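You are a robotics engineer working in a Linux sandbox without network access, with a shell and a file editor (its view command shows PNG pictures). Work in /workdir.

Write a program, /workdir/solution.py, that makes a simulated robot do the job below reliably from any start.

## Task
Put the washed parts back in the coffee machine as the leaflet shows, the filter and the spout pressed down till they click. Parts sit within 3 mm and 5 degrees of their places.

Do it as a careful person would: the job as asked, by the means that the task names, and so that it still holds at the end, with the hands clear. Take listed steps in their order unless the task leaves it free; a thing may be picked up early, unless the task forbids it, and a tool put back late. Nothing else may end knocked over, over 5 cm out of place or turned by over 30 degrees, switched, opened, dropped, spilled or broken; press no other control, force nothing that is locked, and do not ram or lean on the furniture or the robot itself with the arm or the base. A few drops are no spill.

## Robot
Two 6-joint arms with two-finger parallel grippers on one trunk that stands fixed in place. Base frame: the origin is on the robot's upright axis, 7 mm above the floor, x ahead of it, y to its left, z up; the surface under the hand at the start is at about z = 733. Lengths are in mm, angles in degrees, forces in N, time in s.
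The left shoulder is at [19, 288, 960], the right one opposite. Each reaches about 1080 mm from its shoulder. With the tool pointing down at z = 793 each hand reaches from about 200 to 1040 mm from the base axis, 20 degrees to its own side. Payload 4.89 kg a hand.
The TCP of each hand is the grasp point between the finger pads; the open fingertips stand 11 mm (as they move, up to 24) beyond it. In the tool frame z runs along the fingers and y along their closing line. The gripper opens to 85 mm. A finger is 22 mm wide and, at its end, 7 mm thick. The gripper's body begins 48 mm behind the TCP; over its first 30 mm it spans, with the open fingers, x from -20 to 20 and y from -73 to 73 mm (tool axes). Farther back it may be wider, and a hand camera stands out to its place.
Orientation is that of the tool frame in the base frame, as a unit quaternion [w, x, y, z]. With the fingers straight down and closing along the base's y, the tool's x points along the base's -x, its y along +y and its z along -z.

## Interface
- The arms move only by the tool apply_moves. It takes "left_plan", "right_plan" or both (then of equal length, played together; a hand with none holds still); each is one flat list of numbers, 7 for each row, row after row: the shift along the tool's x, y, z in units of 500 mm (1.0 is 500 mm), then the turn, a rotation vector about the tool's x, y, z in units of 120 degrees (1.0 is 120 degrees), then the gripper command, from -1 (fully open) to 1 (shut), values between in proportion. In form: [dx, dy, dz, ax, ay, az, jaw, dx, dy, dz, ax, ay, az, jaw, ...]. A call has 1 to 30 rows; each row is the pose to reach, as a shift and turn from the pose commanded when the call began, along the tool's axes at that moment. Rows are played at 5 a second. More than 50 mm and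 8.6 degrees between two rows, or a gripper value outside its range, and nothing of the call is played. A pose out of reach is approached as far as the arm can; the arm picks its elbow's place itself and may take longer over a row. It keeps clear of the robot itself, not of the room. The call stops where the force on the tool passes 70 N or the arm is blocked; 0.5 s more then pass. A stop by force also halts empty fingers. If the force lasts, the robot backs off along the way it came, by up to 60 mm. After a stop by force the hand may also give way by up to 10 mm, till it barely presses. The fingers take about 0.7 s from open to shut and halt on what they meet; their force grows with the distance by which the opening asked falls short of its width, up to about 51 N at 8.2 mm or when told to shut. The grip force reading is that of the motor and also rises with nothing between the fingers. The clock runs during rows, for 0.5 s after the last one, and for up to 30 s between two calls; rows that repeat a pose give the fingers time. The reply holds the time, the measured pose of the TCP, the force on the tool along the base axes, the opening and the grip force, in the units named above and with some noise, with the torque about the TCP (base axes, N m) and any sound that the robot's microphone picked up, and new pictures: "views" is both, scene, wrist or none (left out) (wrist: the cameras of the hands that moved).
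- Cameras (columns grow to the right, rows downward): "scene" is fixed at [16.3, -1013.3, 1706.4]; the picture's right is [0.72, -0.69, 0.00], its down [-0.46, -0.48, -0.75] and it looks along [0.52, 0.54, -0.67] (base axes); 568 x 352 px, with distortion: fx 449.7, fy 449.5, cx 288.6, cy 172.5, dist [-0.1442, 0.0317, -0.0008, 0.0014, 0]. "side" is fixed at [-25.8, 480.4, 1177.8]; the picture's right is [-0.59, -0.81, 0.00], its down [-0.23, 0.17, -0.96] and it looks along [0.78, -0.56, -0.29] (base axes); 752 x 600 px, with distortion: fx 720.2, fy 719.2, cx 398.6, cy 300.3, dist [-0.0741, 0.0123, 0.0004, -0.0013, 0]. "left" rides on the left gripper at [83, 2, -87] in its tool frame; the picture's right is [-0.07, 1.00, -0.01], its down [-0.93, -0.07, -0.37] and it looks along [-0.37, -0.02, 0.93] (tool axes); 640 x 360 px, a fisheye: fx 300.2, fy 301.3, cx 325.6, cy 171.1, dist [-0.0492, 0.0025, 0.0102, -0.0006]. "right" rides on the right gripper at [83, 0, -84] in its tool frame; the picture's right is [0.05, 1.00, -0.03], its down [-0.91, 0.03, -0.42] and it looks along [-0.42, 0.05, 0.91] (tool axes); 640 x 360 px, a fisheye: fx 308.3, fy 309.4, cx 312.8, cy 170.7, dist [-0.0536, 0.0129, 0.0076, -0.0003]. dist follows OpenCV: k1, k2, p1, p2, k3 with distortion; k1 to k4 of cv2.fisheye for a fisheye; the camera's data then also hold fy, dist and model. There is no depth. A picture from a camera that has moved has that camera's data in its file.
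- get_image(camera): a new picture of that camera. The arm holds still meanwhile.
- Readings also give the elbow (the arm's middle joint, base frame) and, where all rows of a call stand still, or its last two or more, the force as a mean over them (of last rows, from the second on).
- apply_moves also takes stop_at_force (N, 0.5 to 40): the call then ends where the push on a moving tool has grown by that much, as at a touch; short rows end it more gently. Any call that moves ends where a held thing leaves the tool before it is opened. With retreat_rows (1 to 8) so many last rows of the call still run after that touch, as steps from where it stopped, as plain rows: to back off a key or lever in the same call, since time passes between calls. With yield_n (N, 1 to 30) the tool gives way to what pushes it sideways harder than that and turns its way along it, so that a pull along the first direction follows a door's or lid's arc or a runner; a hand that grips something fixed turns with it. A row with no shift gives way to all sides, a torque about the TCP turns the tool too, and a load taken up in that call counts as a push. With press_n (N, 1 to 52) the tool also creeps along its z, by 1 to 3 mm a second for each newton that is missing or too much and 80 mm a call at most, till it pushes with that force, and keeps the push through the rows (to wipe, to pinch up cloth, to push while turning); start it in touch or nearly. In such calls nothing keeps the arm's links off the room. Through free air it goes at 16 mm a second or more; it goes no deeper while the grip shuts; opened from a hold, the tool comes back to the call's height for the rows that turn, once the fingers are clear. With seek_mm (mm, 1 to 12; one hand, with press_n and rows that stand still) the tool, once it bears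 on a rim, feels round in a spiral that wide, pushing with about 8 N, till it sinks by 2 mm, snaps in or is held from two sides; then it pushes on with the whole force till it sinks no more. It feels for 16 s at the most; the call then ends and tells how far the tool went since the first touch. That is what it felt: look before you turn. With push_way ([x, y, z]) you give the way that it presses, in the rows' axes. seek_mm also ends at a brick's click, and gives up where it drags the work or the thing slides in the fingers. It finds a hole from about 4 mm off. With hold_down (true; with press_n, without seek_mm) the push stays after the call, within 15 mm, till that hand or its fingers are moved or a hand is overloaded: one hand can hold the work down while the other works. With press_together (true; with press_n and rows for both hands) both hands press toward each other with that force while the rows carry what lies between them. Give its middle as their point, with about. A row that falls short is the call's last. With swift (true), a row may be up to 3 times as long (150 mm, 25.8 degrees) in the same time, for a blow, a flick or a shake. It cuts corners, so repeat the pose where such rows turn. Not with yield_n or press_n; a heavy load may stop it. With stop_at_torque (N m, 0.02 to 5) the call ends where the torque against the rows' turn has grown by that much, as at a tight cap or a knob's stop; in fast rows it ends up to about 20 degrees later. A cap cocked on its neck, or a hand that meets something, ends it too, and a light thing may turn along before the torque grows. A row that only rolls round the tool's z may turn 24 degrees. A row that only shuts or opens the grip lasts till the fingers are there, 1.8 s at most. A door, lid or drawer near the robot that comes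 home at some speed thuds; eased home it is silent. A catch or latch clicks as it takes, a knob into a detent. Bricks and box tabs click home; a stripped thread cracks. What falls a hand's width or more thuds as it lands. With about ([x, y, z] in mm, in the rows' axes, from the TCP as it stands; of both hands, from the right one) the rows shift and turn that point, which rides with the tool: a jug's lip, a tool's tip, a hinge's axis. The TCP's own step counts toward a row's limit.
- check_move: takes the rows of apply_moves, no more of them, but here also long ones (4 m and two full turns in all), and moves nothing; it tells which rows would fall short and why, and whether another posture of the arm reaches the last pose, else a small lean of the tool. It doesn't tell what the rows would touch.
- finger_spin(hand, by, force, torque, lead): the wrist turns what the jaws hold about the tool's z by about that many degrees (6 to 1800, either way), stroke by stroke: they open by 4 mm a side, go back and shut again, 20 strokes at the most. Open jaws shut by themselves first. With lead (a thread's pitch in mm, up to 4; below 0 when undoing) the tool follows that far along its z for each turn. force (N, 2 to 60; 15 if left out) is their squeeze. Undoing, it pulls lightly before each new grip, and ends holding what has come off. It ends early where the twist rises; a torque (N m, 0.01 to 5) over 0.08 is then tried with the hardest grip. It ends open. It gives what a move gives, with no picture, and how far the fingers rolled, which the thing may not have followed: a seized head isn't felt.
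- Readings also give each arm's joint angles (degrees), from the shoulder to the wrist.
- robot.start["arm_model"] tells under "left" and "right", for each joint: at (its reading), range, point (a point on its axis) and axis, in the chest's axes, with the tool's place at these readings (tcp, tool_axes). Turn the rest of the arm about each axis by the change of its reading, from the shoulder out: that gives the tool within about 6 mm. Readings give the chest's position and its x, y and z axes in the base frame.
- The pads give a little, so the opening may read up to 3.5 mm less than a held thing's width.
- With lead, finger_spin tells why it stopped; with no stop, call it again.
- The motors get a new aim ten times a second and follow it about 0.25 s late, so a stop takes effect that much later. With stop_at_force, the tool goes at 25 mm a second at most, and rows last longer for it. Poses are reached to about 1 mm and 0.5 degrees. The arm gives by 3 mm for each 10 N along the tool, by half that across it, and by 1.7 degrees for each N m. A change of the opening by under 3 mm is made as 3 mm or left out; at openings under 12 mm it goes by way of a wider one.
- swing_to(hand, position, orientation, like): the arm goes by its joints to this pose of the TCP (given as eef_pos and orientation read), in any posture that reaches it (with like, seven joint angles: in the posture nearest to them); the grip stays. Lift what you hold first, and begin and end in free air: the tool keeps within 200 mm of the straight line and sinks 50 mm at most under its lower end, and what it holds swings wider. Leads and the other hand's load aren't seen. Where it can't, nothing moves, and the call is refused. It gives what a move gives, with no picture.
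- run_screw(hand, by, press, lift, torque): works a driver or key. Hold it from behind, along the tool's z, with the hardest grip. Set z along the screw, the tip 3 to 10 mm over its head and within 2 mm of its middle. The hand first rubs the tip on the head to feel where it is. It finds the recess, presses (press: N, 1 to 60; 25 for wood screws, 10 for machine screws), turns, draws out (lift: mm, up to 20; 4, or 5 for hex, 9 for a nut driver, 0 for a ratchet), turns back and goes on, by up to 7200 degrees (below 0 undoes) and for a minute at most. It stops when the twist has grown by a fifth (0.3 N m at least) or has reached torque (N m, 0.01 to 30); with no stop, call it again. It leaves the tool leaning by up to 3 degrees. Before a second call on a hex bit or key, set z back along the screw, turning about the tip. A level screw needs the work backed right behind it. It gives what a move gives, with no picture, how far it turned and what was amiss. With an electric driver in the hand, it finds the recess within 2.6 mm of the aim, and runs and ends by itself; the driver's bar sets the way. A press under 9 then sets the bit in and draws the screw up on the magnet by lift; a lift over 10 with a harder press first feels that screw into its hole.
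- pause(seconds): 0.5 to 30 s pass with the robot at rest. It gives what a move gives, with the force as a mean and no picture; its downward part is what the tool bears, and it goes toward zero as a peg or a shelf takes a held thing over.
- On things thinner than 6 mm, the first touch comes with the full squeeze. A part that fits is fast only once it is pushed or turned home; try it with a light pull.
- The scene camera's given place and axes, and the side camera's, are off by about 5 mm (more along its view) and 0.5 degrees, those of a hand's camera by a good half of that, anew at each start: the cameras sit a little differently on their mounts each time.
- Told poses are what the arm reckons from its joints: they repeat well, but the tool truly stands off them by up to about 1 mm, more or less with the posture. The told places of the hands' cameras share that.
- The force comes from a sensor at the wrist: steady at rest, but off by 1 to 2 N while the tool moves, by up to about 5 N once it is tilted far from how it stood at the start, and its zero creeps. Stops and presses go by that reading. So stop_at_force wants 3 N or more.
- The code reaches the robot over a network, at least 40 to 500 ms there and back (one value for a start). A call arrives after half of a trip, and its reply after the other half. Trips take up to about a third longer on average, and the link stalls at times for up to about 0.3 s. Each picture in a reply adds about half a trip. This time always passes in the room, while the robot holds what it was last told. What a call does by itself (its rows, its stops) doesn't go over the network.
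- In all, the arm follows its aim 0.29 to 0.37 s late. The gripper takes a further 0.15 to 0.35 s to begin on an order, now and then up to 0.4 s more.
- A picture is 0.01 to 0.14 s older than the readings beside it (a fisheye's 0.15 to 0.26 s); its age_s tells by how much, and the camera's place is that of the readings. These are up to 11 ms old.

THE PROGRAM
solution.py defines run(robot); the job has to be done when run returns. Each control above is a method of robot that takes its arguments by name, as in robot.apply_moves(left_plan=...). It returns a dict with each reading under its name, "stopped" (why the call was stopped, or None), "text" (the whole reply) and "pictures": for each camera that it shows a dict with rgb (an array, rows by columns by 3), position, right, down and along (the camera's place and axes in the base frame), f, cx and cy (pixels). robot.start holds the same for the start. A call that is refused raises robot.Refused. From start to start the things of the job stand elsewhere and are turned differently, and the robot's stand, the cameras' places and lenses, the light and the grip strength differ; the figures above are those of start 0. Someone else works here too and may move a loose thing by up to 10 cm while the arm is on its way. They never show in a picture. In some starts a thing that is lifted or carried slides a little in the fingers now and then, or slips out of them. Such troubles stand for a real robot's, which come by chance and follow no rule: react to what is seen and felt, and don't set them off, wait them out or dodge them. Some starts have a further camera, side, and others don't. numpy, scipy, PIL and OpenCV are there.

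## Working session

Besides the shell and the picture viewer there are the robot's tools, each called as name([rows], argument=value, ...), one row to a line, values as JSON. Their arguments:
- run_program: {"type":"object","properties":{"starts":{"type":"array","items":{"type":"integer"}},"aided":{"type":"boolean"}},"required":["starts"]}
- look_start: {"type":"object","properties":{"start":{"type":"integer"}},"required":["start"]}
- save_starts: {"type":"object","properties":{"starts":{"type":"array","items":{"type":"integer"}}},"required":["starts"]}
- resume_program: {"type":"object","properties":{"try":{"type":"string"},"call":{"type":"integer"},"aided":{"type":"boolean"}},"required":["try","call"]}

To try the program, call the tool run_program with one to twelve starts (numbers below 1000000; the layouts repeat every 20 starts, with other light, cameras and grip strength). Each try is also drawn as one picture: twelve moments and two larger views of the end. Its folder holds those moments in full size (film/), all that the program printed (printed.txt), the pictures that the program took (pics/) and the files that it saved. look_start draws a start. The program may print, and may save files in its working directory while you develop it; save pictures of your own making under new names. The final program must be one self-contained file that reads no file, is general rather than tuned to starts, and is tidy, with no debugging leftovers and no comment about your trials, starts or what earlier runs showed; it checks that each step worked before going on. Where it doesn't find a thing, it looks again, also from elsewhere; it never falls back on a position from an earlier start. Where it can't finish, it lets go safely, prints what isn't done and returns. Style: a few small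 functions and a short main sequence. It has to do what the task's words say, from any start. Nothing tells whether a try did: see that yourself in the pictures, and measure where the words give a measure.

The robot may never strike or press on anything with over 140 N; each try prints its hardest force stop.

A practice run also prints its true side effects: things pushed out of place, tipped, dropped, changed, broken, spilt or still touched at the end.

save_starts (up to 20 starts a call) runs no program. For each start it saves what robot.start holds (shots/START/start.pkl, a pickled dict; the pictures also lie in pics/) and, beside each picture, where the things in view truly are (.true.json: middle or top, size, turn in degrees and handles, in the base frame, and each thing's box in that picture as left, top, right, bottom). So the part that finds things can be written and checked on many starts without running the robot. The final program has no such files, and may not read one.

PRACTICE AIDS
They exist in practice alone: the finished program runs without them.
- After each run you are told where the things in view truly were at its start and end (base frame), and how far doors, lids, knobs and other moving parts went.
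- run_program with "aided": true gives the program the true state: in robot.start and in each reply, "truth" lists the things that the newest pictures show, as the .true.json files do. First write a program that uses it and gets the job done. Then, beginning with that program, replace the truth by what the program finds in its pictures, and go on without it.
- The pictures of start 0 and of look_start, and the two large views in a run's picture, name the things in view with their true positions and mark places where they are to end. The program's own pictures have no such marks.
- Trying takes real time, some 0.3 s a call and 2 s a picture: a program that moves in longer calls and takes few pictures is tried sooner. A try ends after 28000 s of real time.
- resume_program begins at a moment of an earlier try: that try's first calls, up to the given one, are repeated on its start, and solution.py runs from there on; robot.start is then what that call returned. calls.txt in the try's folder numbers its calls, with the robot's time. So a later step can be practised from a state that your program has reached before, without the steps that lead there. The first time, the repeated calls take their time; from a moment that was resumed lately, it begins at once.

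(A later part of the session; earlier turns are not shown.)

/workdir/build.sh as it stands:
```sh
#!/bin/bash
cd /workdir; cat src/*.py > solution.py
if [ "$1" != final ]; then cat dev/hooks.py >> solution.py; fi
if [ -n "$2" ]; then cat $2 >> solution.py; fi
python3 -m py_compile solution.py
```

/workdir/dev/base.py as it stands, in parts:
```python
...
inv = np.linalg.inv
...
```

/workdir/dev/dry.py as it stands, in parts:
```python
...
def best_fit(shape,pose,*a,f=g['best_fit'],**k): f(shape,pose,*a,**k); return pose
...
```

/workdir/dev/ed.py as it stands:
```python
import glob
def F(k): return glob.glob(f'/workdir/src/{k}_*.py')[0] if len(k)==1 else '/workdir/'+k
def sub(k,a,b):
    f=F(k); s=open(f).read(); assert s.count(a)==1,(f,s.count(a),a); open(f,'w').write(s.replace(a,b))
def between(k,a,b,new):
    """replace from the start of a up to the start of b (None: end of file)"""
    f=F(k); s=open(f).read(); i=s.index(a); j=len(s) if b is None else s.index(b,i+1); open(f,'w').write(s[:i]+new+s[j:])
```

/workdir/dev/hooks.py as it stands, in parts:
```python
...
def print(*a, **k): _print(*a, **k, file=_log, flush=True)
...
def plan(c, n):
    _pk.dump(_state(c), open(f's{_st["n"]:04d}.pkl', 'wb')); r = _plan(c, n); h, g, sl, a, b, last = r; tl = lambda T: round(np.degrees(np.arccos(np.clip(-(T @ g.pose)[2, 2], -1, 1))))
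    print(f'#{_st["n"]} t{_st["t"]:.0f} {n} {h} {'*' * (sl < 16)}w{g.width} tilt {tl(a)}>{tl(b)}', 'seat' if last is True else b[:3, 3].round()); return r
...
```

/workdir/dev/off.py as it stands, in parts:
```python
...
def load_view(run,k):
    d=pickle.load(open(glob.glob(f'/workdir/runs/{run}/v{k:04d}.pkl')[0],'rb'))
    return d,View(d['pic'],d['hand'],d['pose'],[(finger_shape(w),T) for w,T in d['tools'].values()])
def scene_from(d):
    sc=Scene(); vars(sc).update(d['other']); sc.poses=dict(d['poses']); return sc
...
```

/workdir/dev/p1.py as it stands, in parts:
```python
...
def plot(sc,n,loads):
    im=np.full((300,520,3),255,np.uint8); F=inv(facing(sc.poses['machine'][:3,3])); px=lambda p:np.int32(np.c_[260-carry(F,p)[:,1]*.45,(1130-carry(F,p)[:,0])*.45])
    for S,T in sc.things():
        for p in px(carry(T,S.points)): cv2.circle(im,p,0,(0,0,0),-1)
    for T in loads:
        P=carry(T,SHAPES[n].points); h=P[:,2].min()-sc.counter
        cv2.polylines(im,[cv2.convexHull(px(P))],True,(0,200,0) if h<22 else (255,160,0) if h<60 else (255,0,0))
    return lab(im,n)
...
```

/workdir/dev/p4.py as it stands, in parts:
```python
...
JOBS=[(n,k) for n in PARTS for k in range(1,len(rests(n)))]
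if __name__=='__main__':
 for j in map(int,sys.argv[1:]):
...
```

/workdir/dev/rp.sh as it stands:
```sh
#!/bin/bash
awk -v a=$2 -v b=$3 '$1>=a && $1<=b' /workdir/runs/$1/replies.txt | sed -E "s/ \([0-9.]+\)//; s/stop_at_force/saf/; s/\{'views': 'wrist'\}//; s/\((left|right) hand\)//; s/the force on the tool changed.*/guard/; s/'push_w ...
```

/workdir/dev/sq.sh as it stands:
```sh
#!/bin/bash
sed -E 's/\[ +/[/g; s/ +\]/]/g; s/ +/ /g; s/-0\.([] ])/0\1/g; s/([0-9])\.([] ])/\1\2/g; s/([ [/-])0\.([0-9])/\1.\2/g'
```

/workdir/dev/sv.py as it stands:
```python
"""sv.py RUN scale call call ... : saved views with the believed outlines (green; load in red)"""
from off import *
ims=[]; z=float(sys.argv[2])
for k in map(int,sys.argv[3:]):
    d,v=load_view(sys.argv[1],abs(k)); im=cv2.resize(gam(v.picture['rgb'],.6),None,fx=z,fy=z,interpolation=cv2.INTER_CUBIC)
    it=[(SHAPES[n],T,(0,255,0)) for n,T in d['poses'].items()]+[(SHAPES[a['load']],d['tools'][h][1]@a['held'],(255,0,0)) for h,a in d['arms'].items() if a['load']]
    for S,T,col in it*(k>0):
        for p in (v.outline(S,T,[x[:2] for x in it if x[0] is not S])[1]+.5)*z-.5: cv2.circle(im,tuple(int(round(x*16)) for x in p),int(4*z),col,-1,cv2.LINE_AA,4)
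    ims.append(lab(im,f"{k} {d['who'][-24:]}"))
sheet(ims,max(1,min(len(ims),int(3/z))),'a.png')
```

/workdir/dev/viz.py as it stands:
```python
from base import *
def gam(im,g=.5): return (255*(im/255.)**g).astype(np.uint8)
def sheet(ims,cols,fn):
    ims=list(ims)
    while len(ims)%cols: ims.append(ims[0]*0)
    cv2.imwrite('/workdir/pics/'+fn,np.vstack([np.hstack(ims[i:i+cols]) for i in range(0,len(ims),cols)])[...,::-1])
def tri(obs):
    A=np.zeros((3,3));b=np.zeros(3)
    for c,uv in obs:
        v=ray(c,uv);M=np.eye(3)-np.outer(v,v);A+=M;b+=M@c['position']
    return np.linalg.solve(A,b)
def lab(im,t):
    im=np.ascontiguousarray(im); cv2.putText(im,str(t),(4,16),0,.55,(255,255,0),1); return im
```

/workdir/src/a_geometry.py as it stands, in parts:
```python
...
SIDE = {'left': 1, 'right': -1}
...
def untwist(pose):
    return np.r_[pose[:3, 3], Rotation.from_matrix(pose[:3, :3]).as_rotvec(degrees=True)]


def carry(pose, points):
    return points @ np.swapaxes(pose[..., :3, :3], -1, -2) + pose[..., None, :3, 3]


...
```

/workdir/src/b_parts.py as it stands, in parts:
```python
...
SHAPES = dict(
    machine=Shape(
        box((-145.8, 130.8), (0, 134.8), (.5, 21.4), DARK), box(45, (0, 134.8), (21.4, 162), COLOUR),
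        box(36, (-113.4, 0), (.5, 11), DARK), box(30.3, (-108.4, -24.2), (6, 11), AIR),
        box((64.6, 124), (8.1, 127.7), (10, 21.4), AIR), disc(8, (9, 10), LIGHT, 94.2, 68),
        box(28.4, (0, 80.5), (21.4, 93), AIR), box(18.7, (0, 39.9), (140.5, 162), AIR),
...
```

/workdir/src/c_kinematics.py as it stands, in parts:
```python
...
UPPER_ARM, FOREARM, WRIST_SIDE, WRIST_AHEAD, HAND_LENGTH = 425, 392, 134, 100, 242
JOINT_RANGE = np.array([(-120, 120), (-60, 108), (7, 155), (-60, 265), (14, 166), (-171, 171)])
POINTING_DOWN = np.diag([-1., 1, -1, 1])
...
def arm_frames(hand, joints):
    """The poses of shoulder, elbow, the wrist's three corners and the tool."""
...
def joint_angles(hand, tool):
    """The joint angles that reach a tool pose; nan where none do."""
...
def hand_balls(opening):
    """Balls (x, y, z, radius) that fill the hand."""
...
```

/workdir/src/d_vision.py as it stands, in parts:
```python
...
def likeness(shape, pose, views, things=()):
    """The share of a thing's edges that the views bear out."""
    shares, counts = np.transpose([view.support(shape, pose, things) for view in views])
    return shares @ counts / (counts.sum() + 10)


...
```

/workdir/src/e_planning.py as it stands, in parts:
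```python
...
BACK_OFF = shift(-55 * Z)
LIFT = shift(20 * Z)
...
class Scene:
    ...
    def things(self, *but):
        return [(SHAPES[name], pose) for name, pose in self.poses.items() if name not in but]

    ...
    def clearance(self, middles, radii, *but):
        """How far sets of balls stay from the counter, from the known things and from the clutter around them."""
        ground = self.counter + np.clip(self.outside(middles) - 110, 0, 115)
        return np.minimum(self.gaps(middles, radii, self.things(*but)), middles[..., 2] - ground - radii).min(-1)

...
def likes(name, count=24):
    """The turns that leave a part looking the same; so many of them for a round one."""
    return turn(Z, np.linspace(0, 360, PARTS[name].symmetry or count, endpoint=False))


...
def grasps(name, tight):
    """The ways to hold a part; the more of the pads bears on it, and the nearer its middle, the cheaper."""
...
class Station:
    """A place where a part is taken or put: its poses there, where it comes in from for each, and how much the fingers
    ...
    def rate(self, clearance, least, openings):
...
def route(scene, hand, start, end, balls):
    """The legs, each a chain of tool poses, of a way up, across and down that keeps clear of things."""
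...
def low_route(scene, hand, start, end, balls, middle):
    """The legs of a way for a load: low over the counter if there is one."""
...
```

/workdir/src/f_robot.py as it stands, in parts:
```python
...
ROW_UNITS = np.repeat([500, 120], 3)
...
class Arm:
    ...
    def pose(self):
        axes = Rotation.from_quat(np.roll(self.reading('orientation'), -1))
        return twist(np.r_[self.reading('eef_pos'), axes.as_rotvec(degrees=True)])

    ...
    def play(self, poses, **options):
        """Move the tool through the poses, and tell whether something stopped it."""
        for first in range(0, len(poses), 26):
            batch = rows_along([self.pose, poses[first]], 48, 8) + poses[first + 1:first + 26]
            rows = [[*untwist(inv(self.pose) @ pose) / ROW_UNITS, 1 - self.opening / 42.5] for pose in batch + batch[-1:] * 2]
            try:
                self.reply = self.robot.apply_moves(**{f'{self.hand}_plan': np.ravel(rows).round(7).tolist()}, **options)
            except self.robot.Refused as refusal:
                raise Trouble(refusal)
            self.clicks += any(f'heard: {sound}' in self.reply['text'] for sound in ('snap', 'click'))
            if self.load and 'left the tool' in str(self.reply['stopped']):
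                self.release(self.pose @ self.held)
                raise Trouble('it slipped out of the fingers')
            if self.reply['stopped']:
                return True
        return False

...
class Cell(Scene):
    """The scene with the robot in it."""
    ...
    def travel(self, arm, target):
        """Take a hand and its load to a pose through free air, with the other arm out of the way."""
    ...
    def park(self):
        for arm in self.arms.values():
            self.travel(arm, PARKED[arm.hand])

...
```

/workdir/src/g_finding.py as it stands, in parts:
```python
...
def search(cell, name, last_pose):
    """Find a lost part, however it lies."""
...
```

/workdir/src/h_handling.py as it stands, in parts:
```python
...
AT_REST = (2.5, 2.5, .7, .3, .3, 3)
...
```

```bash
cd /workdir; grep -c "robot's body" runs/0{17,18,19,23,25}*/replies.txt | grep -v ":0"; ls runs/025_start238 | grep -v "^[vs]0" ; sed -n 114,116p runs/025_start238/calls.txt | cut -c1-300; cat > dev/q1.py <<'EOF'
from off import *
d=pickle.load(open('/workdir/runs/025_start238/v0114.pkl','rb')); print(joint_angles('right',d['tools']['right'][1]))
s=pickle.load(open('/workdir/runs/025_start238/s0114.pkl','rb')); sc=scene_from(s); st=plan(sc,'tray'); 
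L=route(sc,'right',d['tools']['right'][1],st.taken@st.grasp.pose@BACK_OFF,hand_balls(85))
for l in L:
  for T in l[::3]: print(T[:3,3].round(),joint_angles('right',T).round())
s=pickle.load(open('/workdir/runs/025_start127/s0181.pkl','rb')); sc=scene_from(s); n='filter'; st=plan(sc,n); g=st.grasp
P=carry(inv(g.pose),SHAPES[n].points[::3]); del sc.poses[n]
L=low_route(sc,'right',LIFT@st.taken@g.pose,LIFT@st.put@g.pose,np.vstack([hand_balls(g.width),np.c_[P,0*P[:,0]]]),carry(inv(g.pose),SHAPES[n].centre)[0])
for T in np.vstack(L)[::6]: print(T[:3,3].round(),joint_angles('right',T).round())
EOF
cd dev; OMP_NUM_THREADS=1 python3 q1.py
```

```text
runs/018_start0/replies.txt:2
runs/019_start7/replies.txt:28
runs/025_start127/replies.txt:2
runs/025_start238/replies.txt:1
calls.txt
film
film.png
log.txt
pics
printed.txt
replies.txt
solution.py
114 407.5 s apply_moves
115 410.9 s apply_moves
116 413.0 s apply_moves
[  31.47   67.56   41.51  106.64  151.97 -156.58]
[834. -40. 876.] [  31.   68.   42.  107.  152. -157.]
[835. -39. 909.] [  31.   66.   40.  103.  152. -157.]
[836. -38. 941.] [  31.   64.   38.  100.  152. -157.]
[835. -39. 974.] [  31.   63.   36.   97.  152. -157.]
[834. -40. 996.] [  31.   62.   35.   95.  152. -157.]
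[ 833. -158.  953.] [ 21.  53.  50. 102. 135. -89.]
[ 802. -253.  919.] [ 11.  44.  66. 109. 118. -22.]
[ 753. -320.  897.] [  1.  35.  81. 116. 101.  45.]
[ 716. -351.  891.] [ -6.  29.  91. 120.  90.  90.]
[ 717. -351.  875.] [ -6.  30.  92. 122.  90.  90.]
[ 717. -351.  858.] [ -6.  32.  93. 124.  90.  90.]
[ 716. -351.  842.] [ -6.  33.  94. 126.  90.  90.]
[ 697. -283.  795.] [  6.  49.  70.  93. 105. 155.]
[ 707. -300.  786.] [  5.  50.  69.  94. 106. 153.]
[ 721. -323.  796.] [  3.  50.  67.  92. 106. 152.]
[ 735. -346.  816.] [  1.  50.  64.  90. 107. 150.]
[ 748. -369.  856.] [ -1.  49.  60.  85. 108. 149.]
[ 759. -395.  857.] [ -2.  53.  54.  80. 110. 144.]
[ 759. -430.  862.] [ -3.  62.  38.  60. 115. 134.]
[ 760. -464.  877.] [ -4.  73.  18.  39. 123. 125.]
[ 757. -489.  886.] [ -5.  70.  22.  41. 124. 124.]
[ 740. -501.  884.] [ -4.  76.  17.  26. 134. 116.]
[ 740. -502.  880.] [ -2.  81.  13.  14. 142. 112.]
[ 742. -501.  909.] [ -1.  80.  14.   3. 148. 110.]
[ 744. -490.  904.] [  2.  79.  22.  -6. 157. 110.]
[ 748. -455.  912.] [  5.  79.  21. -13. 159. 109.]
[ 752. -419.  908.] [  8.  79.  24. -23. 164. 109.]
[ 752. -389.  908.] [ 11.  80.  21. -20. 162. 105.]
[ 747. -360.  918.] [ 13.  80.  20. -19. 160. 102.]
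[ 738. -335.  908.] [ 15.  80.  22. -15. 158.  99.]
[ 740. -308.  894.] [ 18.  78.  29. -18. 164.  95.]
[ 736. -271.  894.] [ 20.  80.  24. -16. 162.  90.]
[ 722. -248.  884.] [ 22.  79.  26. -11. 160.  87.]
[ 712. -231.  864.] [ 24.  80.  27.  -8. 159.  85.]
[ 702. -205.  863.] [ 26.  78.  31.  -5. 160.  80.]
[ 705. -170.  850.] [ 29.  77.  32.  -1. 164.  70.]
[ 709. -137.  830.] [ 31.  86.  17.  -5. 162.  68.]
[ 695. -114.  830.] [ 33.  87.  15.  -5. 160.  66.]
[665. -93. 830.] [ 36.  83.  24.   1. 157.  64.]
[665. -66. 848.] [ 38.  72.  40.  19. 164.  42.]
[668. -41. 858.] [ 40.  76.  31.  13. 163.  42.]
[655. -18. 878.] [ 42.  77.  26.   9. 161.  42.]
[641.   5. 888.] [ 43.  79.  19.   5. 159.  42.]
[637.  36. 890.] [ 46.  67.  40.  36. 163.  11.]
[651.  44. 880.] [ 46.  71.  35.  34. 163.  11.]
[667.  50. 852.] [ 45.  60.  62.  98. 163. -49.]
[685.  32. 823.] [ 42.  59.  72. 134. 153. -91.]
[697.   9. 802.] [  40.   59.   75.  144.  150. -101.]
[693. -25. 802.] [  38.   57.   81.  151.  149. -104.]
[688. -67. 802.] [  35.   55.   88.  159.  149. -109.]
[684. -92. 812.] [  34.   52.   92.  163.  148. -112.]
[ 701. -121.  812.] [  31.   53.   93.  169.  147. -117.]
[ 702. -152.  812.] [  28.   52.   96.  175.  146. -121.]
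[ 715. -175.  802.] [  26.   54.   96.  179.  145. -125.]
[ 732. -203.  802.] [  23.   54.   96.  183.  143. -129.]
[ 742. -220.  811.] [  21.   54.   96.  185.  142. -132.]
```

```bash
cd /workdir; cat > dev/cm.py <<'EOF'
def _run(robot):
    """map where the robot refuses a posture"""
    c = Cell(robot); c.park(); rng = np.random.default_rng(0); out = []
    for h in SIDE:
        a = c.arms[h]; q0 = np.array([0, 30, 60, 90, 90, 0.]); c.travel(a, arm_frames(h, q0)[-1]); q0 = joint_angles(h, a.pose)
        for k in range(350):
            q = rng.uniform([-50, -20, 10, -60, 14, -170], [70, 100, 150, 265, 166, 170]); Q = np.linspace(q0, q, 31)[1:]
            rows = [[*untwist(inv(a.pose) @ T) / ROW_UNITS, -1] for T in arm_frames(h, Q)[-1]]
            try: t = robot.r.check_move(**{h + '_plan': np.ravel(rows).round(6).tolist()})['text']
            except robot.Refused as e: t = 'REFUSED ' + str(e)
            out.append((h, Q, t))
            if k % 50 == 0: _pk.dump(out, open('cm.pkl', 'wb'))
    _pk.dump(out, open('cm.pkl', 'wb'))
EOF
./build.sh dev dev/cm.py
```

```text
(no output)
```

run_program(starts=[0], aided=true)

```text
start 0: the program ran to its end; ended at 85 s after 705 calls; force stops 0; side effects: none; picture: runs/026_start0/film.png
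truly, at the start (base frame, mm): capsule bin middle [942.0, 127.0, 767.0], turned -46.0 degrees; drip tray middle [763.0, 252.0, 744.0], turned -70.0 degrees; cup grid middle [817.0, -532.0, 741.0], turned 84.0 degrees; water tank middle [828.0, -393.0, 796.0], turned -56.0 degrees; tank lid middle [657.0, -397.0, 741.0], turned 66.0 degrees; milk frother jug middle [684.0, 35.0, 773.0], turned -7.0 degrees; frother whisk middle [612.0, -113.0, 766.0], turned -9.0 degrees; frother lid middle [704.0, -281.0, 748.0], turned 121.0 degrees; capsule holder middle [824.0, 107.0, 759.0], turned 56.0 degrees; water filter middle [631.0, -544.0, 750.0], turned 121.0 degrees; coffee spout middle [727.0, 128.0, 754.0], turned 82.0 degrees
truly, at the end (base frame, mm): capsule bin middle [942.0, 127.0, 767.0], turned -46.0 degrees; drip tray middle [763.0, 252.0, 744.0], turned -70.0 degrees; cup grid middle [817.0, -532.0, 741.0], turned 84.0 degrees; water tank middle [828.0, -393.0, 796.0], turned -56.0 degrees; tank lid middle [657.0, -397.0, 741.0], turned 66.0 degrees; milk frother jug middle [684.0, 35.0, 773.0], turned -7.0 degrees; frother whisk middle [612.0, -113.0, 766.0], turned -9.0 degrees; frother lid middle [704.0, -281.0, 748.0], turned 121.0 degrees; capsule holder middle [824.0, 107.0, 759.0], turned 56.0 degrees; water filter middle [631.0, -544.0, 750.0], turned 121.0 degrees; coffee spout middle [727.0, 128.0, 754.0], turned 82.0 degrees; coffee machine middle [821.0, -105.0, 814.0], turned -99.0 degrees; coffee machine leaflet middle [1069.0, -422.0, 866.0], turned -85.0 degrees
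```

```bash
cd /workdir; cat runs/026_start0/log.txt; cat > dev/q2.py <<'EOF'
from off import *
import re
D=pickle.load(open('/workdir/runs/026_start0/cm.pkl','rb'))
C=Counter(re.sub(r'[-\d.]+(, [-\d.]+)*','N',t)[:150] for h,Q,t in D)
for k,v in C.most_common(8): print(v,k)
print([t for h,Q,t in D if 'body' in t][0][:600])
EOF
cd dev; python3 q2.py
```

```text
calls 5 sim 53.7 real 113 in calls 11
452 every row is in reach
66 left hand would fall short: row N (row N: the arm would meet the robot's body; short by N mm and N degrees; no clear posture reaches the last pose fro
61 right hand would fall short: row N (row N: the arm would meet the robot's body; short by N mm and N degrees; no clear posture reaches the last pose fr
23 left hand would fall short: row N (row N: joint N at its end (N is at the shoulder); short by N mm and N degrees; another posture of the arm reaches t
23 right hand would fall short: row N (row N: joint N at its end (N is at the shoulder); short by N mm and N degrees; another posture of the arm reaches 
21 left hand would fall short: row N (row N: the arm would meet the robot's body; short by N mm and N degrees; another posture of the arm reaches the las
20 right hand would fall short: row N (row N: the arm would meet the robot's body; short by N mm and N degrees; another posture of the arm reaches the la
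14 left hand would fall short: row N (row N: the arm would meet the other arm; short by N mm and N degrees; no clear posture reaches the last pose from h
left hand would fall short: row 18, 19, 20, 21, 22, 23, 24, 25, 26, 27, 28, 29, 30 (row 18: the arm would meet the robot's body; short by 10.0 mm and 1.0 degrees; another posture of the arm reaches the last pose)
```

```bash
cd /workdir; cat > dev/q2.py <<'EOF'
from off import *
import re
D=pickle.load(open('/workdir/runs/026_start0/cm.pkl','rb'))
ok=[];bad=[];oth=[]
for h,Q,t in D:
    m=re.search(r'\(row (\d+): (.*?);',t)
    if not m: ok+=list(Q); continue
    k=int(m[1])-1; ok+=list(Q[:max(0,k-1)])
    (bad if 'body' in m[2] else oth).append((Q[k],m[2],h))
ok=np.array(ok); B_=np.array([b[0] for b in bad])
if __name__=='__main__':
  print(Counter(o[1] for o in oth))
  for key in set(o[1] for o in oth):
    A=np.array([o[0] for o in oth if o[1]==key]); print(key,A.min(0).round(),A.max(0).round())
  im=np.full((600,900,3),255,np.uint8)
  for n,(i,j) in enumerate([(3,4),(3,5),(4,5),(0,1),(1,2),(2,3)]):
    px=lambda q:(int(n%3*300+5+290*(q[i]-ok[:,i].min())/np.ptp(ok[:,i])),int(n//3*300+295-290*(q[j]-ok[:,j].min())/np.ptp(ok[:,j])))
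    for q in ok: cv2.circle(im,px(q),0,(0,170,0),-1)
    for q in B_: cv2.circle(im,px(q),2,(255,0,0),-1)
    cv2.putText(im,f'q{i} q{j}',(n%3*300+5,n//3*300+15),0,.5,(0,0,0))
  print(ok.min(0),ok.max(0)); sheet([im],1,'a.png')
EOF
cd dev; python3 q2.py
```

```text
Counter({'joint 3 at its end (1 is at the shoulder)': 30, 'the arm would meet the other arm': 28, 'joint 6 at its end (1 is at the shoulder)': 15, 'joint 4 at its end (1 is at the shoulder)': 4, 'joint 2 at its end (1 is at the shoulder)': 1, 'joint 5 at its end (1 is at the shoulder)': 1, "the arm can't take that pose from this posture": 1})
joint 5 at its end (1 is at the shoulder) [ 19.  23. 116. 259. 128. 140.] [ 19.  23. 116. 259. 128. 140.]
the arm would meet the other arm [  31.   17.   16.  -57.   25. -122.] [ 69.  87. 128. 235. 153. 133.]
joint 4 at its end (1 is at the shoulder) [-22.  35.  80. -36.  51. -69.] [ 40.  79. 128. -21.  82.  25.]
joint 6 at its end (1 is at the shoulder) [ -35.  -11.   40.   -6.   38. -156.] [ 63.  88. 135. 226. 152. 154.]
the arm can't take that pose from this posture [-36.   2.  39. 214. 109.  35.] [-36.   2.  39. 214. 109.  35.]
joint 3 at its end (1 is at the shoulder) [ -41.  -11.   12.  -28.   25. -137.] [ 63.  94.  89. 258. 161. 150.]
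joint 2 at its end (1 is at the shoulder) [ -23.   17.  132.    7.  116. -146.] [ -23.   17.  132.    7.  116. -146.]
[ -49.69  -19.97   10.05  -59.93   14.09 -169.9 ] [ 68.04  99.95 149.93 264.24 164.71 168.92]
```

View /workdir/pics/a.png

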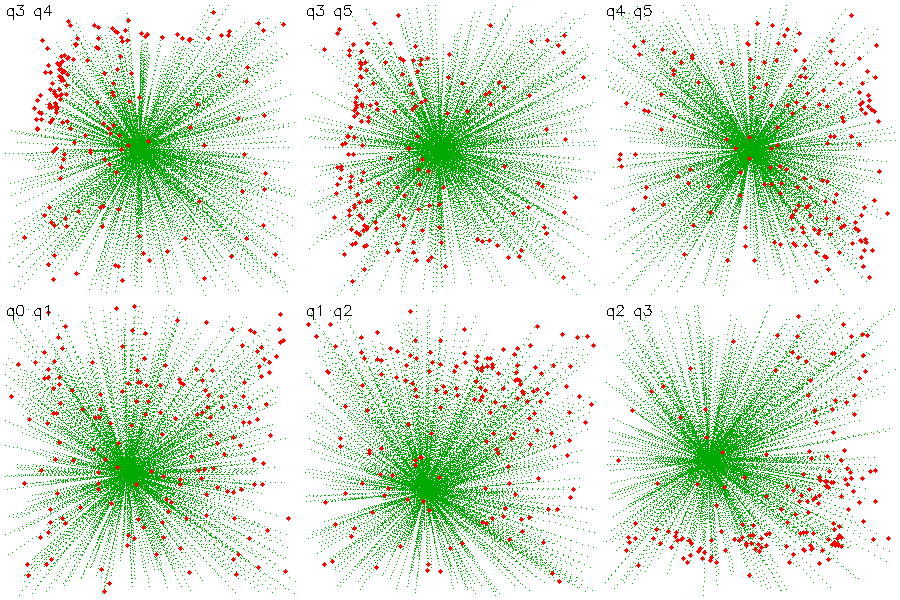

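```bash
cd /workdir/dev; cat > q3.py <<'EOF'
from q2 import *
def work(Q): F=arm_frames('left',Q); return (F[-1,:,0,3]>380)&(F[-1,:,2,3]>735)&(F[2:,:,0,3].min(0)>150)
w=work(B_); b=B_[w]; print(len(b)); print(b[np.argsort(b[:,3])].round().astype(int).tolist())
O=np.array([o[0] for o in oth if 'other arm' in o[1]]); print('other',[(q.round().astype(int).tolist()[:3],arm_frames('left',q)[-1,:3,3].round().tolist()) for q in O[work(O)]])
J=[(o[0].round().astype(int).tolist(),o[1][:7]) for o in oth if 'other arm' not in o[1] and work(o[0][None])[0]]; print(J)
EOF
python3 q3.py | tr -d ' '
```

```text
47
[[32,65,64,-24,115,136],[-25,91,61,-22,109,140],[38,62,48,-19,108,-23],[7,54,62,-18,146,6],[15,29,55,-11,133,15],[-32,73,83,-10,121,-45],[-30,65,85,-7,105,-111],[-42,26,124,-6,22,-5],[-30,55,84,-4,112,-110],[4,60,78,-2,117,-97],[-11,63,52,-2,110,75],[-22,64,37,-2,109,51],[-12,31,22,-1,112,42],[-11,53,45,1,121,-77],[4,26,75,1,133,-62],[29,32,51,1,131,-99],[32,58,47,2,134,100],[16,19,33,3,118,84],[4,73,48,4,138,33],[21,28,76,4,135,-80],[-9,36,22,5,130,50],[-27,59,80,7,138,-88],[-14,76,90,9,118,-112],[-29,55,45,10,137,-92],[-27,70,41,11,138,38],[-30,77,66,11,156,33],[43,45,35,14,154,-60],[30,28,77,19,144,-85],[10,31,25,20,144,-92],[-18,57,98,21,147,47],[15,4,64,40,154,44],[-19,16,68,60,152,47],[-13,53,106,74,152,57],[-4,43,110,93,150,-108],[-22,36,67,100,149,42],[12,-3,59,116,148,77],[36,24,112,133,150,-105],[-34,70,46,139,147,-107],[-35,4,111,146,146,67],[-27,67,59,147,147,53],[-14,40,33,168,147,-126],[51,36,133,182,149,-118],[41,23,92,191,151,63],[-29,36,101,211,132,128],[-2,64,72,224,155,121],[-31,15,129,230,152,-149],[-31,10,137,230,107,134]]
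other[([56,25,84],[480.0,-141.0,1090.0]),([46,39,58],[402.0,-273.0,1464.0]),([54,18,81],[478.0,-158.0,1192.0]),([55,30,64],[498.0,-280.0,1196.0]),([54,23,69],[442.0,25.0,1187.0]),([65,64,58],[425.0,-388.0,1094.0]),([62,68,28],[478.0,-279.0,1266.0]),([55,32,62],[487.0,-241.0,1118.0])]
[([-9,1,72,188,53,-137],'joint3'),([59,94,14,216,161,150],'joint3'),([-35,48,40,191,88,150],'joint3'),([1,49,29,233,116,103],'joint3'),([-31,35,45,195,128,99],'joint3'),([30,48,97,226,42,-115],'joint6'),([-22,35,128,-21,75,-43],'joint4'),([-6,79,80,-28,82,-69],'joint4'),([-16,72,12,-18,53,126],'joint3'),([21,44,13,191,73,-129],'joint3'),([13,54,61,17,115,-141],'joint6'),([-10,49,26,258,113,-13],'joint3'),([-17,11,92,-3,54,117],'joint6'),([-35,8,135,190,82,154],'joint6'),([-33,14,29,217,25,-44],'joint3'),([6,24,106,197,38,-146],'joint6'),([5,24,39,193,63,-125],'joint3'),([19,23,116,259,128,140],'joint5'),([-4,8,41,199,46,-85],'joint3'),([3,21,44,157,26,-117],'joint3'),([-20,24,49,-6,64,146],'joint6'),([2,3,80,232,56,-91],'joint3'),([-41,31,89,215,139,94],'joint3'),([-7,32,65,-27,58,126],'joint3'),([52,67,70,195,68,-119],'joint3'),([-1,87,14,254,112,111],'joint3'),([-16,10,81,193,27,-127],'joint3'),([-8,89,34,-28,51,72],'joint3'),([63,61,29,96,141,-122],'joint3'),([63,52,73,79,152,-90],'joint6'),([-34,51,79,207,111,130],'joint3'),([-31,52,67,44,46,116],'joint6')]
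```

```bash
cd /workdir; grep -c "at its end" runs/0{18,19,23,25}*/replies.txt | grep -v ":0"; cd dev; cat par.sh; cat p4.py; cat > /tmp/e.py <<'EOF'
from ed import *
sub('c','''JOINT_RANGE = np.array([(-120, 120), (-60, 108), (7, 155), (-60, 265), (14, 166), (-171, 171)])''','''JOINT_RANGE = np.array([(-120, 120), (-60, 108), (7, 155), (20, 210), (14, 145), (-171, 171)])  # clear of itself''')
sub('f','range(0, len(poses), 26)','range(0, len(poses), 23)')
sub('f','first + 26]','first + 23]')
EOF
PYTHONPATH=. python3 /tmp/e.py; export OMP_NUM_THREADS=1; (python3 p1.py 0 1 2 3 4 5 6 7 8 9 > /tmp/a1.txt & python3 p1.py 10 11 12 13 14 15 16 17 18 19 > /tmp/a2.txt; wait); cat /tmp/a1.txt /tmp/a2.txt
```

```text
runs/023_start110/replies.txt:1
#!/bin/bash
# par.sh script N : run over indices 0..N on two cores
export OMP_NUM_THREADS=1; (python3 $1 $(seq 0 2 $2) > /tmp/o1 2>&1 & python3 $1 $(seq 1 2 $2) > /tmp/o2 2>&1; wait); sort -s -n /tmp/o1 /tmp/o2
"""plans from every rest"""
from p1 import *
JOBS=[(n,k) for n in PARTS for k in range(1,len(rests(n)))]
if __name__=='__main__':
 for j in map(int,sys.argv[1:]):
  if j>=len(JOBS): continue
  n,k=JOBS[j]; out=[]; t0=time.time()
  if os.environ.get('ONLY') and n not in os.environ['ONLY'].split(): continue
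  if len(rests(n))>6 and min(norm(rests(n)[k]-q) for q in rests(n,5))>.1: continue
  for s in (2,10,13):
    sc=scene_of(s); rng=np.random.default_rng(s+j)
    for m in PARTS:
        if m==n: break
        sc.poses[m]=sc.goal(m)
    while True:
        P=sc.poses['machine']@shift([rng.uniform(-250,250),rng.uniform(-160,130),0])@turn(Z,rng.uniform(0,360))@rests(n)[k]
        if sc.gaps(carry(P,SHAPES[n].points),0,sc.things(n)).min()>10: break
    sc.poses[n]=P; o=''; at=dict(PARKED)
    try:
        for _ in range(7):
            h,g,sl,a,b,last=plan(sc,n); o+='*'*(sl<16)+f'{h[0].upper()}{g.width}/{tilt(a@g.pose)}>{tilt(b@g.pose)}'
            route(sc,h,at[h],a@g.pose@BACK_OFF,hand_balls(min(85,g.width+sl)))
            P=carry(inv(g.pose),SHAPES[n].points[::3]); del sc.poses[n]
            legs=low_route(sc,h,LIFT@a@g.pose,(shift(sc.goal(n)[:3,:3]@PARTS[n].entry) if last else LIFT)@b@g.pose,np.vstack([hand_balls(g.width),np.c_[P,0*P[:,0]]]),carry(inv(g.pose),SHAPES[n].centre)[0])
            o+='^' if len(legs[0])>1 else ''
            at=dict(PARKED); at[h]=b@g.pose@BACK_OFF
            if last: break
            sc.poses[n]=laid_flat(sc,n,b)
            if .4<b[2,2]<.8 and SHAPES[n].high[2]<32: o+='T'; sc.poses[n]=shift([*b[:2,3],sc.counter])@aligned(b[:3,2],Z)@shift(-b[:3,3])@b
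        else: o+='!!LOOP'
    except Trouble as e: o+='!!'+str(e)[:8]
    out.append(o)
  print(j,n,rests(n)[k][2,:3].round(1)+0,*out,'%ds'%(time.time()-t0),flush=True)
0 19
1 23
2 16
3 22
4 13
5 filter:*R13/18>80(20)R13/0(150) 22
6 30
7 tank:*L3/32>33(50) 18
8 holder:*L38/53(20)R22/10(180) 22
9 15
306 MB
10 17
11 filter:*R34/32>58(20)*R13/25(150) 24
12 whisk:L12/20!high(145) 13
13 13
14 whisk:*R12/25(122) 25
15 25
16 12
17 15
18 14
19 17
314 MB
```

```bash
cd /workdir; grep -h "at its end" runs/023_start110/replies.txt | cut -c1-260; cd dev; export OMP_NUM_THREADS=1; cat > q4.py <<'EOF'
import off
off.JOINT_RANGE[3:5]=[(-60,265),(14,166)]
exec(open('p1.py').read())
EOF
(python3 q4.py 5 7 8 > /tmp/a1.txt & python3 q4.py 11 12 14 > /tmp/a2.txt; wait); cat /tmp/a1.txt /tmp/a2.txt; python3 sv.py 025_start238 1 386 389 391 393 395 397
```

```text
152 527.8 (1.9) run/_run/slide {'stop_at_force': 8} [931.3, -170.0, 1054.0] F [0.8, -0.1, 0.1] w 25.6 elbow 1.4 right hand out of reach, approached as far as the arm can: row 12 (row 12: joint 3 at its end (1 is at the shoulder); short by 6.0 mm and 0.0 degree
5 filter:*R13/18>80(20)R13/0(150) 23
7 tank:*L3/32>33(50) 19
8 holder:*L38/53(20)R22/10(180) 20
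291 MB
11 filter:*L34/45(20)*R13/25(150) 24
12 whisk:L12/20!high(145) 13
14 whisk:*R12/25(122) 26
366 MBTraceback (most recent call last):
  File "/workdir/dev/sv.py", line 5, in <module>
    d,v=load_view(sys.argv[1],abs(k)); im=cv2.resize(gam(v.picture['rgb'],.6),None,fx=z,fy=z,interpolation=cv2.INTER_CUBIC)
        ~~~~~~~~~^^^^^^^^^^^^^^^^^^^^
  File "/workdir/dev/off.py", line 27, in load_view
    d=pickle.load(open(glob.glob(f'/workdir/runs/{run}/v{k:04d}.pkl')[0],'rb'))
                       ~~~~~~~~~~~~~~~~~~~~~~~~~~~~~~~~~~~~~~~~~~~~~~^^^
IndexError: list index out of range
```

```bash
cd /workdir/dev; cat > q5.py <<'EOF'
from off import *
import re
# likeness at pick confirmations
rows={}
for d in sorted(glob.glob('/workdir/runs/025_*'))[int(sys.argv[1])::2]:
    log=open(d+'/log.txt').read(); plans=[(int(a),b) for a,b in re.findall(r'^#(\d+) t\d+ (\w+)',log,re.M)]; lost=set(map(int,re.findall(r'!#(\d+) it is not where',log)))
    for k,n in plans:
        vs=[]
        for j in range(k+1,k+11):
            if not glob.glob(d+f'/v{j:04d}.pkl'): continue
            D,v=load_view(d.split('/')[-1],j)
            if not D['who'].endswith('pick'): break
            sc=scene_from(D); vs.append(v); P=best_fit(SHAPES[n],sc.poses[n],vs,sc.things(n),AT_REST); L=likeness(SHAPES[n],P,[v],sc.things(n))
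            if L<.45 or j in lost: print(n,d[-3:],j,len(vs),'%.2f'%L,'noise %.0f'%v.noise,'LOST'*(j in lost))
EOF
export OMP_NUM_THREADS=1; (python3 q5.py 0 > /tmp/a1.txt & python3 q5.py 1 > /tmp/a2.txt; wait); sort /tmp/a1.txt /tmp/a2.txt
```

```text
bin 121 73 1 0.43 noise 8 
bin 122 44 2 0.36 noise 17 
frother_lid 237 520 1 0.13 noise 18 LOST
frother_lid 238 649 1 0.12 noise 14 LOST
grid 122 86 1 0.15 noise 8 LOST
jug 237 424 2 0.35 noise 18 
spout 122 1329 1 0.42 noise 8 
spout 122 1332 2 0.32 noise 8 
spout 122 1357 1 0.39 noise 17 
spout 122 1360 2 0.24 noise 17 LOST
tank_lid 127 414 2 0.33 noise 6 
tank_lid 130 701 2 0.22 noise 33 LOST
tank_lid 130 764 2 0.28 noise 34 LOST
tank_lid 130 829 2 0.43 noise 33 
tank_lid 130 897 2 0.31 noise 33 
tray 127 65 2 0.18 noise 10 LOST
whisk 121 362 2 0.40 noise 9 
whisk 121 473 1 0.43 noise 10 
whisk 121 476 2 0.40 noise 8 
whisk 121 487 1 0.43 noise 9 
whisk 121 490 2 0.39 noise 9 
whisk 122 1018 2 0.45 noise 10 
whisk 122 899 2 0.40 noise 14 
whisk 127 567 1 0.36 noise 8 
whisk 127 570 2 0.28 noise 7 LOST
whisk 127 675 1 0.37 noise 7 
whisk 127 678 2 0.27 noise 7 LOST
whisk 127 782 1 0.37 noise 7 
whisk 127 799 2 0.37 noise 6 
whisk 130 1052 1 0.44 noise 6 
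whisk 130 1055 2 0.45 noise 6 
whisk 130 940 2 0.42 noise 6 
whisk 133 1011 1 0.44 noise 31 
whisk 133 899 2 0.39 noise 31 
whisk 237 502 2 0.44 noise 20 
```

```bash
cd /workdir/dev; python3 sv.py 025_start130 1 -701 701 && cp ../pics/a.png ../pics/b.png; python3 sv.py 025_start127 1 570 65; python3 -c "
import cv2,numpy as np
cv2.imwrite('../pics/a.png',np.vstack([cv2.imread('../pics/b.png'),cv2.imread('../pics/a.png')]))"
```

```text
(no output)
```

View /workdir/pics/a.png

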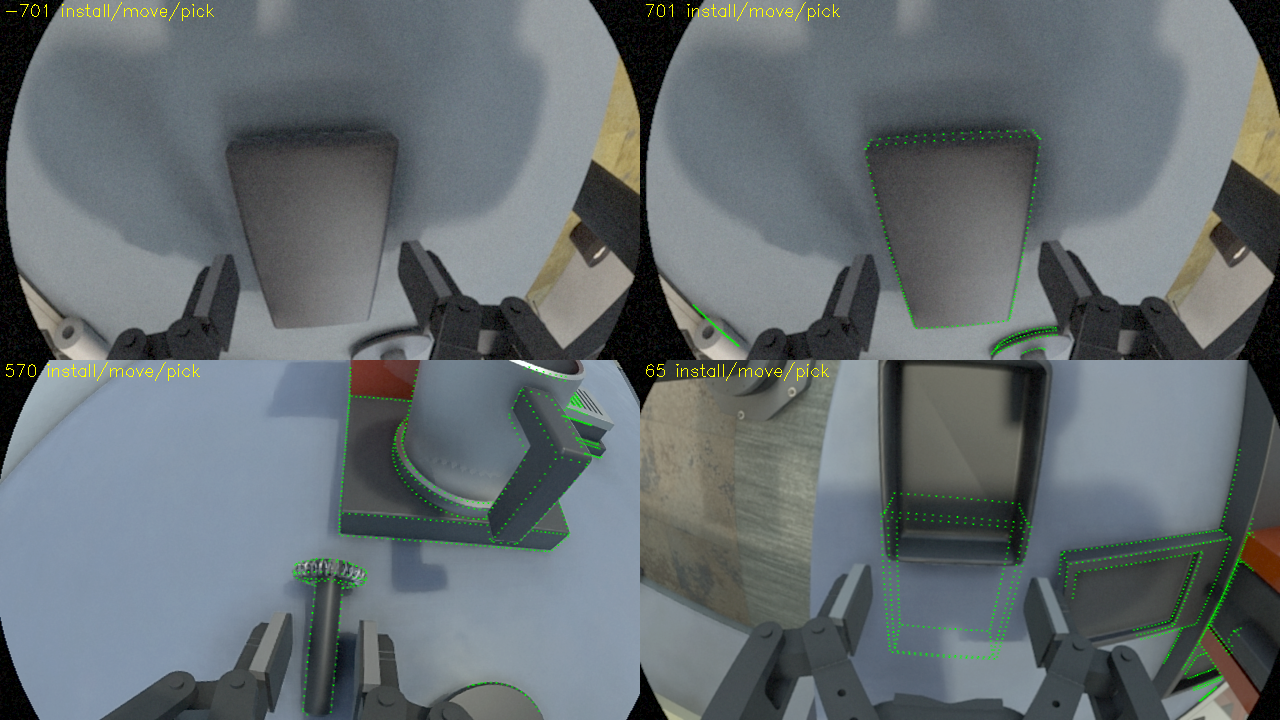

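```bash
cd /workdir/dev; cat > q6.py <<'EOF'
from p1 import *
ims=[]
for r,k,n in (('122',344,'tank_lid'),('133',343,'tank_lid'),('130',200,'filter')):
    sc=scene_from(pickle.load(open(f'/workdir/runs/025_start{r}/s{k:04d}.pkl','rb'))); print(r,untwist(inv(sc.poses['machine'])@sc.poses[n]).round())
    G=grasps(n,True); here=sc.poses[n]@likes(n); st=Station(G,here,LIFT@here,10); print(' reachable',np.isfinite(st.costs).sum((1,2)))
    for m in [None,*[m for m in sc.poses if m!=n]]:
        st.rate(lambda *b: sc.clearance(*b,n,m),.5,(10,6,10,6))
        if m is None or np.isfinite(st.costs).any(): print('  without',m,np.isfinite(st.costs).sum((1,2)))
    ims.append(plot(sc,n,[sc.poses[n]])[:220,60:460])
sheet(ims,3,'a.png')
EOF
OMP_NUM_THREADS=1 python3 q6.py
```

```text
122 [190.  91.  -0.   0.  -0. 178.]
 reachable [ 0 94]
  without None [0 0]
  without tank [ 0 79]
133 [176.  59.   0.  -0.   0. -15.]
 reachable [ 0 99]
  without None [0 0]
  without tank [ 0 11]
130 [ 243.  139.   17. -116.   22.  115.]
 reachable [  0 264]
  without None [0 0]
```

View /workdir/pics/a.png

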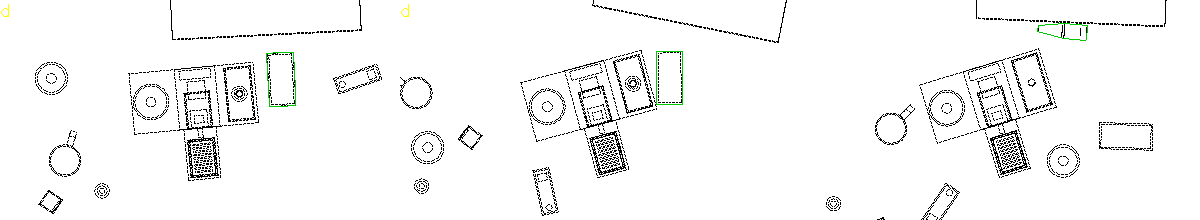

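```bash
cd /workdir; awk '/^#1245/{p=1} p' runs/025_start122/log.txt | dev/sq.sh | cut -c1-150; dev/rp.sh 025_start122 1338 1345 200;  dev/rp.sh 025_start122 1438 1460 130 | grep -v "view\|follow"
```

```text
#1245 t4622 spout right w36 tilt 10>10 seat
 [#1254 stopped in row 8 (right hand): the held thing left the tool;]
 !#1256 it slipped out of the fingers @travel/f/play
 rec #1301 [268 15 18] C 13.3
 search #1258 spout [922.3 -281.9 766.3] up [1 0 0] ERR [.3 .1 .3] tilt 90/90
#1307 t4856 spout right w22 tilt 40>55 [895 -234 784]
#1327 t4935 spout right w36 tilt 32>30 seat
 #1339 slid -1.1 M [-.1 .1] ERR [-.2 -1.1 -2] tilt 0/4 in SEEK [-.2 5 8]
 ASKEW [1.7 10.1] .39 ERR [-.2 -1 11.4] tilt 0/45
 ASKEW [3.7 4.4] .27 ERR [-.2 -.9 11.4] tilt 0/45
#1354 t5025 spout left w36 tilt 4>0 seat
 !#1360 it is not where it was @move/pick/confirm
 rec #1407 [211 116 14] C -11.8
 rec #1422 [0 -9 159] C 10.9
 search #1364 spout [833.9 7.4 876.9] up [0 -.7 .7] ERR [.3 .8 -.8] tilt 44/45
#1429 t5337 spout left w36 tilt 44>0 seat
 #1439 slid .0 M [.1 .3] ERR [-.3 -.3 -.7] tilt 0/2 in [-.3 0 -.2]
 ASKEW [1.2 5] .69 ERR [.4 -.8 -.6] tilt 0/2
 sits [1.1 1.8] .74 ERR [.2 -.8 -.6] tilt 0/2
 [#1458 heard: snap]
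calls 1461 sim 5438.2 real 4403 in calls 3379
1338 4974.1 travel/f/follow  [796.7 2.2 972.2] F [-0.4 -2.6 -2.3] w 36.0 elbow 71.7
1339 4975.7 _v/view/picture  [796.7 2.2 972.2] F [0.0 -2.6 -2.2] w 36.0 elbow 71.7
1340 4978.6 move/seat/slide saf: 5 [797.8 3.3 947.1] F [-0.3 -2.6 -1.4] w 36.0 elbow 72.8
1341 4982.0 ease_in/ease_in/slide saf: 7 [797.1 3.8 929.8] F [-1.1 -2.4 -2.1] w 36.0 elbow 74.2 stopped in row 12 : guard
1342 4987.1 ease_in/ease_in/press press_n: 10  seek_mm: 4 [794.6 3.4 917.0] F [-0.5 -3.3 -1.3] w 36.0 elbow 80.3 the right tool went since the first touch: [-2.1 -0.2 -11.7] stopped in row 6 : it sank
1343 4989.3 seat/release/grip  [794.6 3.3 916.9] F [-0.4 -3.3 -1.5] w 42.8 elbow 80.4
1344 4993.1 seat/release/slide saf: 20 [759.7 0.6 959.5] F [0.4 -3.1 -2.0] w 42.8 elbow 85.3
1345 4994.7 _v/view/picture  [759.8 0.6 959.5] F [0.0 -3.2 -2.2] w 42.8 elbow 85.3
1440 5366.4 move/seat/slide saf: 5 [826.2 5.2 942.7] F [0.8 -0.1 0.7] w 36.0 elbow 26.9
1441 5371.2 ease_in/ease_in/slide saf: 7 [826.2 5.8 911.7] F [1.7 0.9 1.9] w 36.0 elbow 31.6 stopped in row 20 : guard
1442 5373.4 seat/release/grip  [826.2 5.8 911.7] F [1.2 0.1 1.0] w 42.8 elbow 31.6
1443 5377.2 seat/release/slide saf: 20 [826.7 5.7 965.9] F [1.3 -0.2 1.1] w 42.8 elbow 22.3
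1455 5419.4 is_home/touch/slide saf: 8 [866.8 8.9 941.9] F [1.0 0.0 0.6] w 0.0 elbow 50.8
1456 5421.9 is_home/touch/slide saf: 3 [867.5 9.0 938.1] F [0.9 -0.4 1.7] w 0.0 elbow 51.0 stopped in row 8 : guard
1457 5424.1 is_home/touch/press press_n: 20  [867.9 8.7 937.6] F [0.6 -0.1 19.3] w 0.0 elbow 51.5
1458 5426.3 is_home/touch/press press_n: 35  [867.3 9.1 936.6] F [-2.1 1.3 34.8] w 0.0 elbow 52.1 heard: snap
1459 5429.5 is_home/touch/slide saf: 30 [867.6 8.1 954.4] F [1.2 -0.2 0.2] w 0.0 elbow 49.4
```

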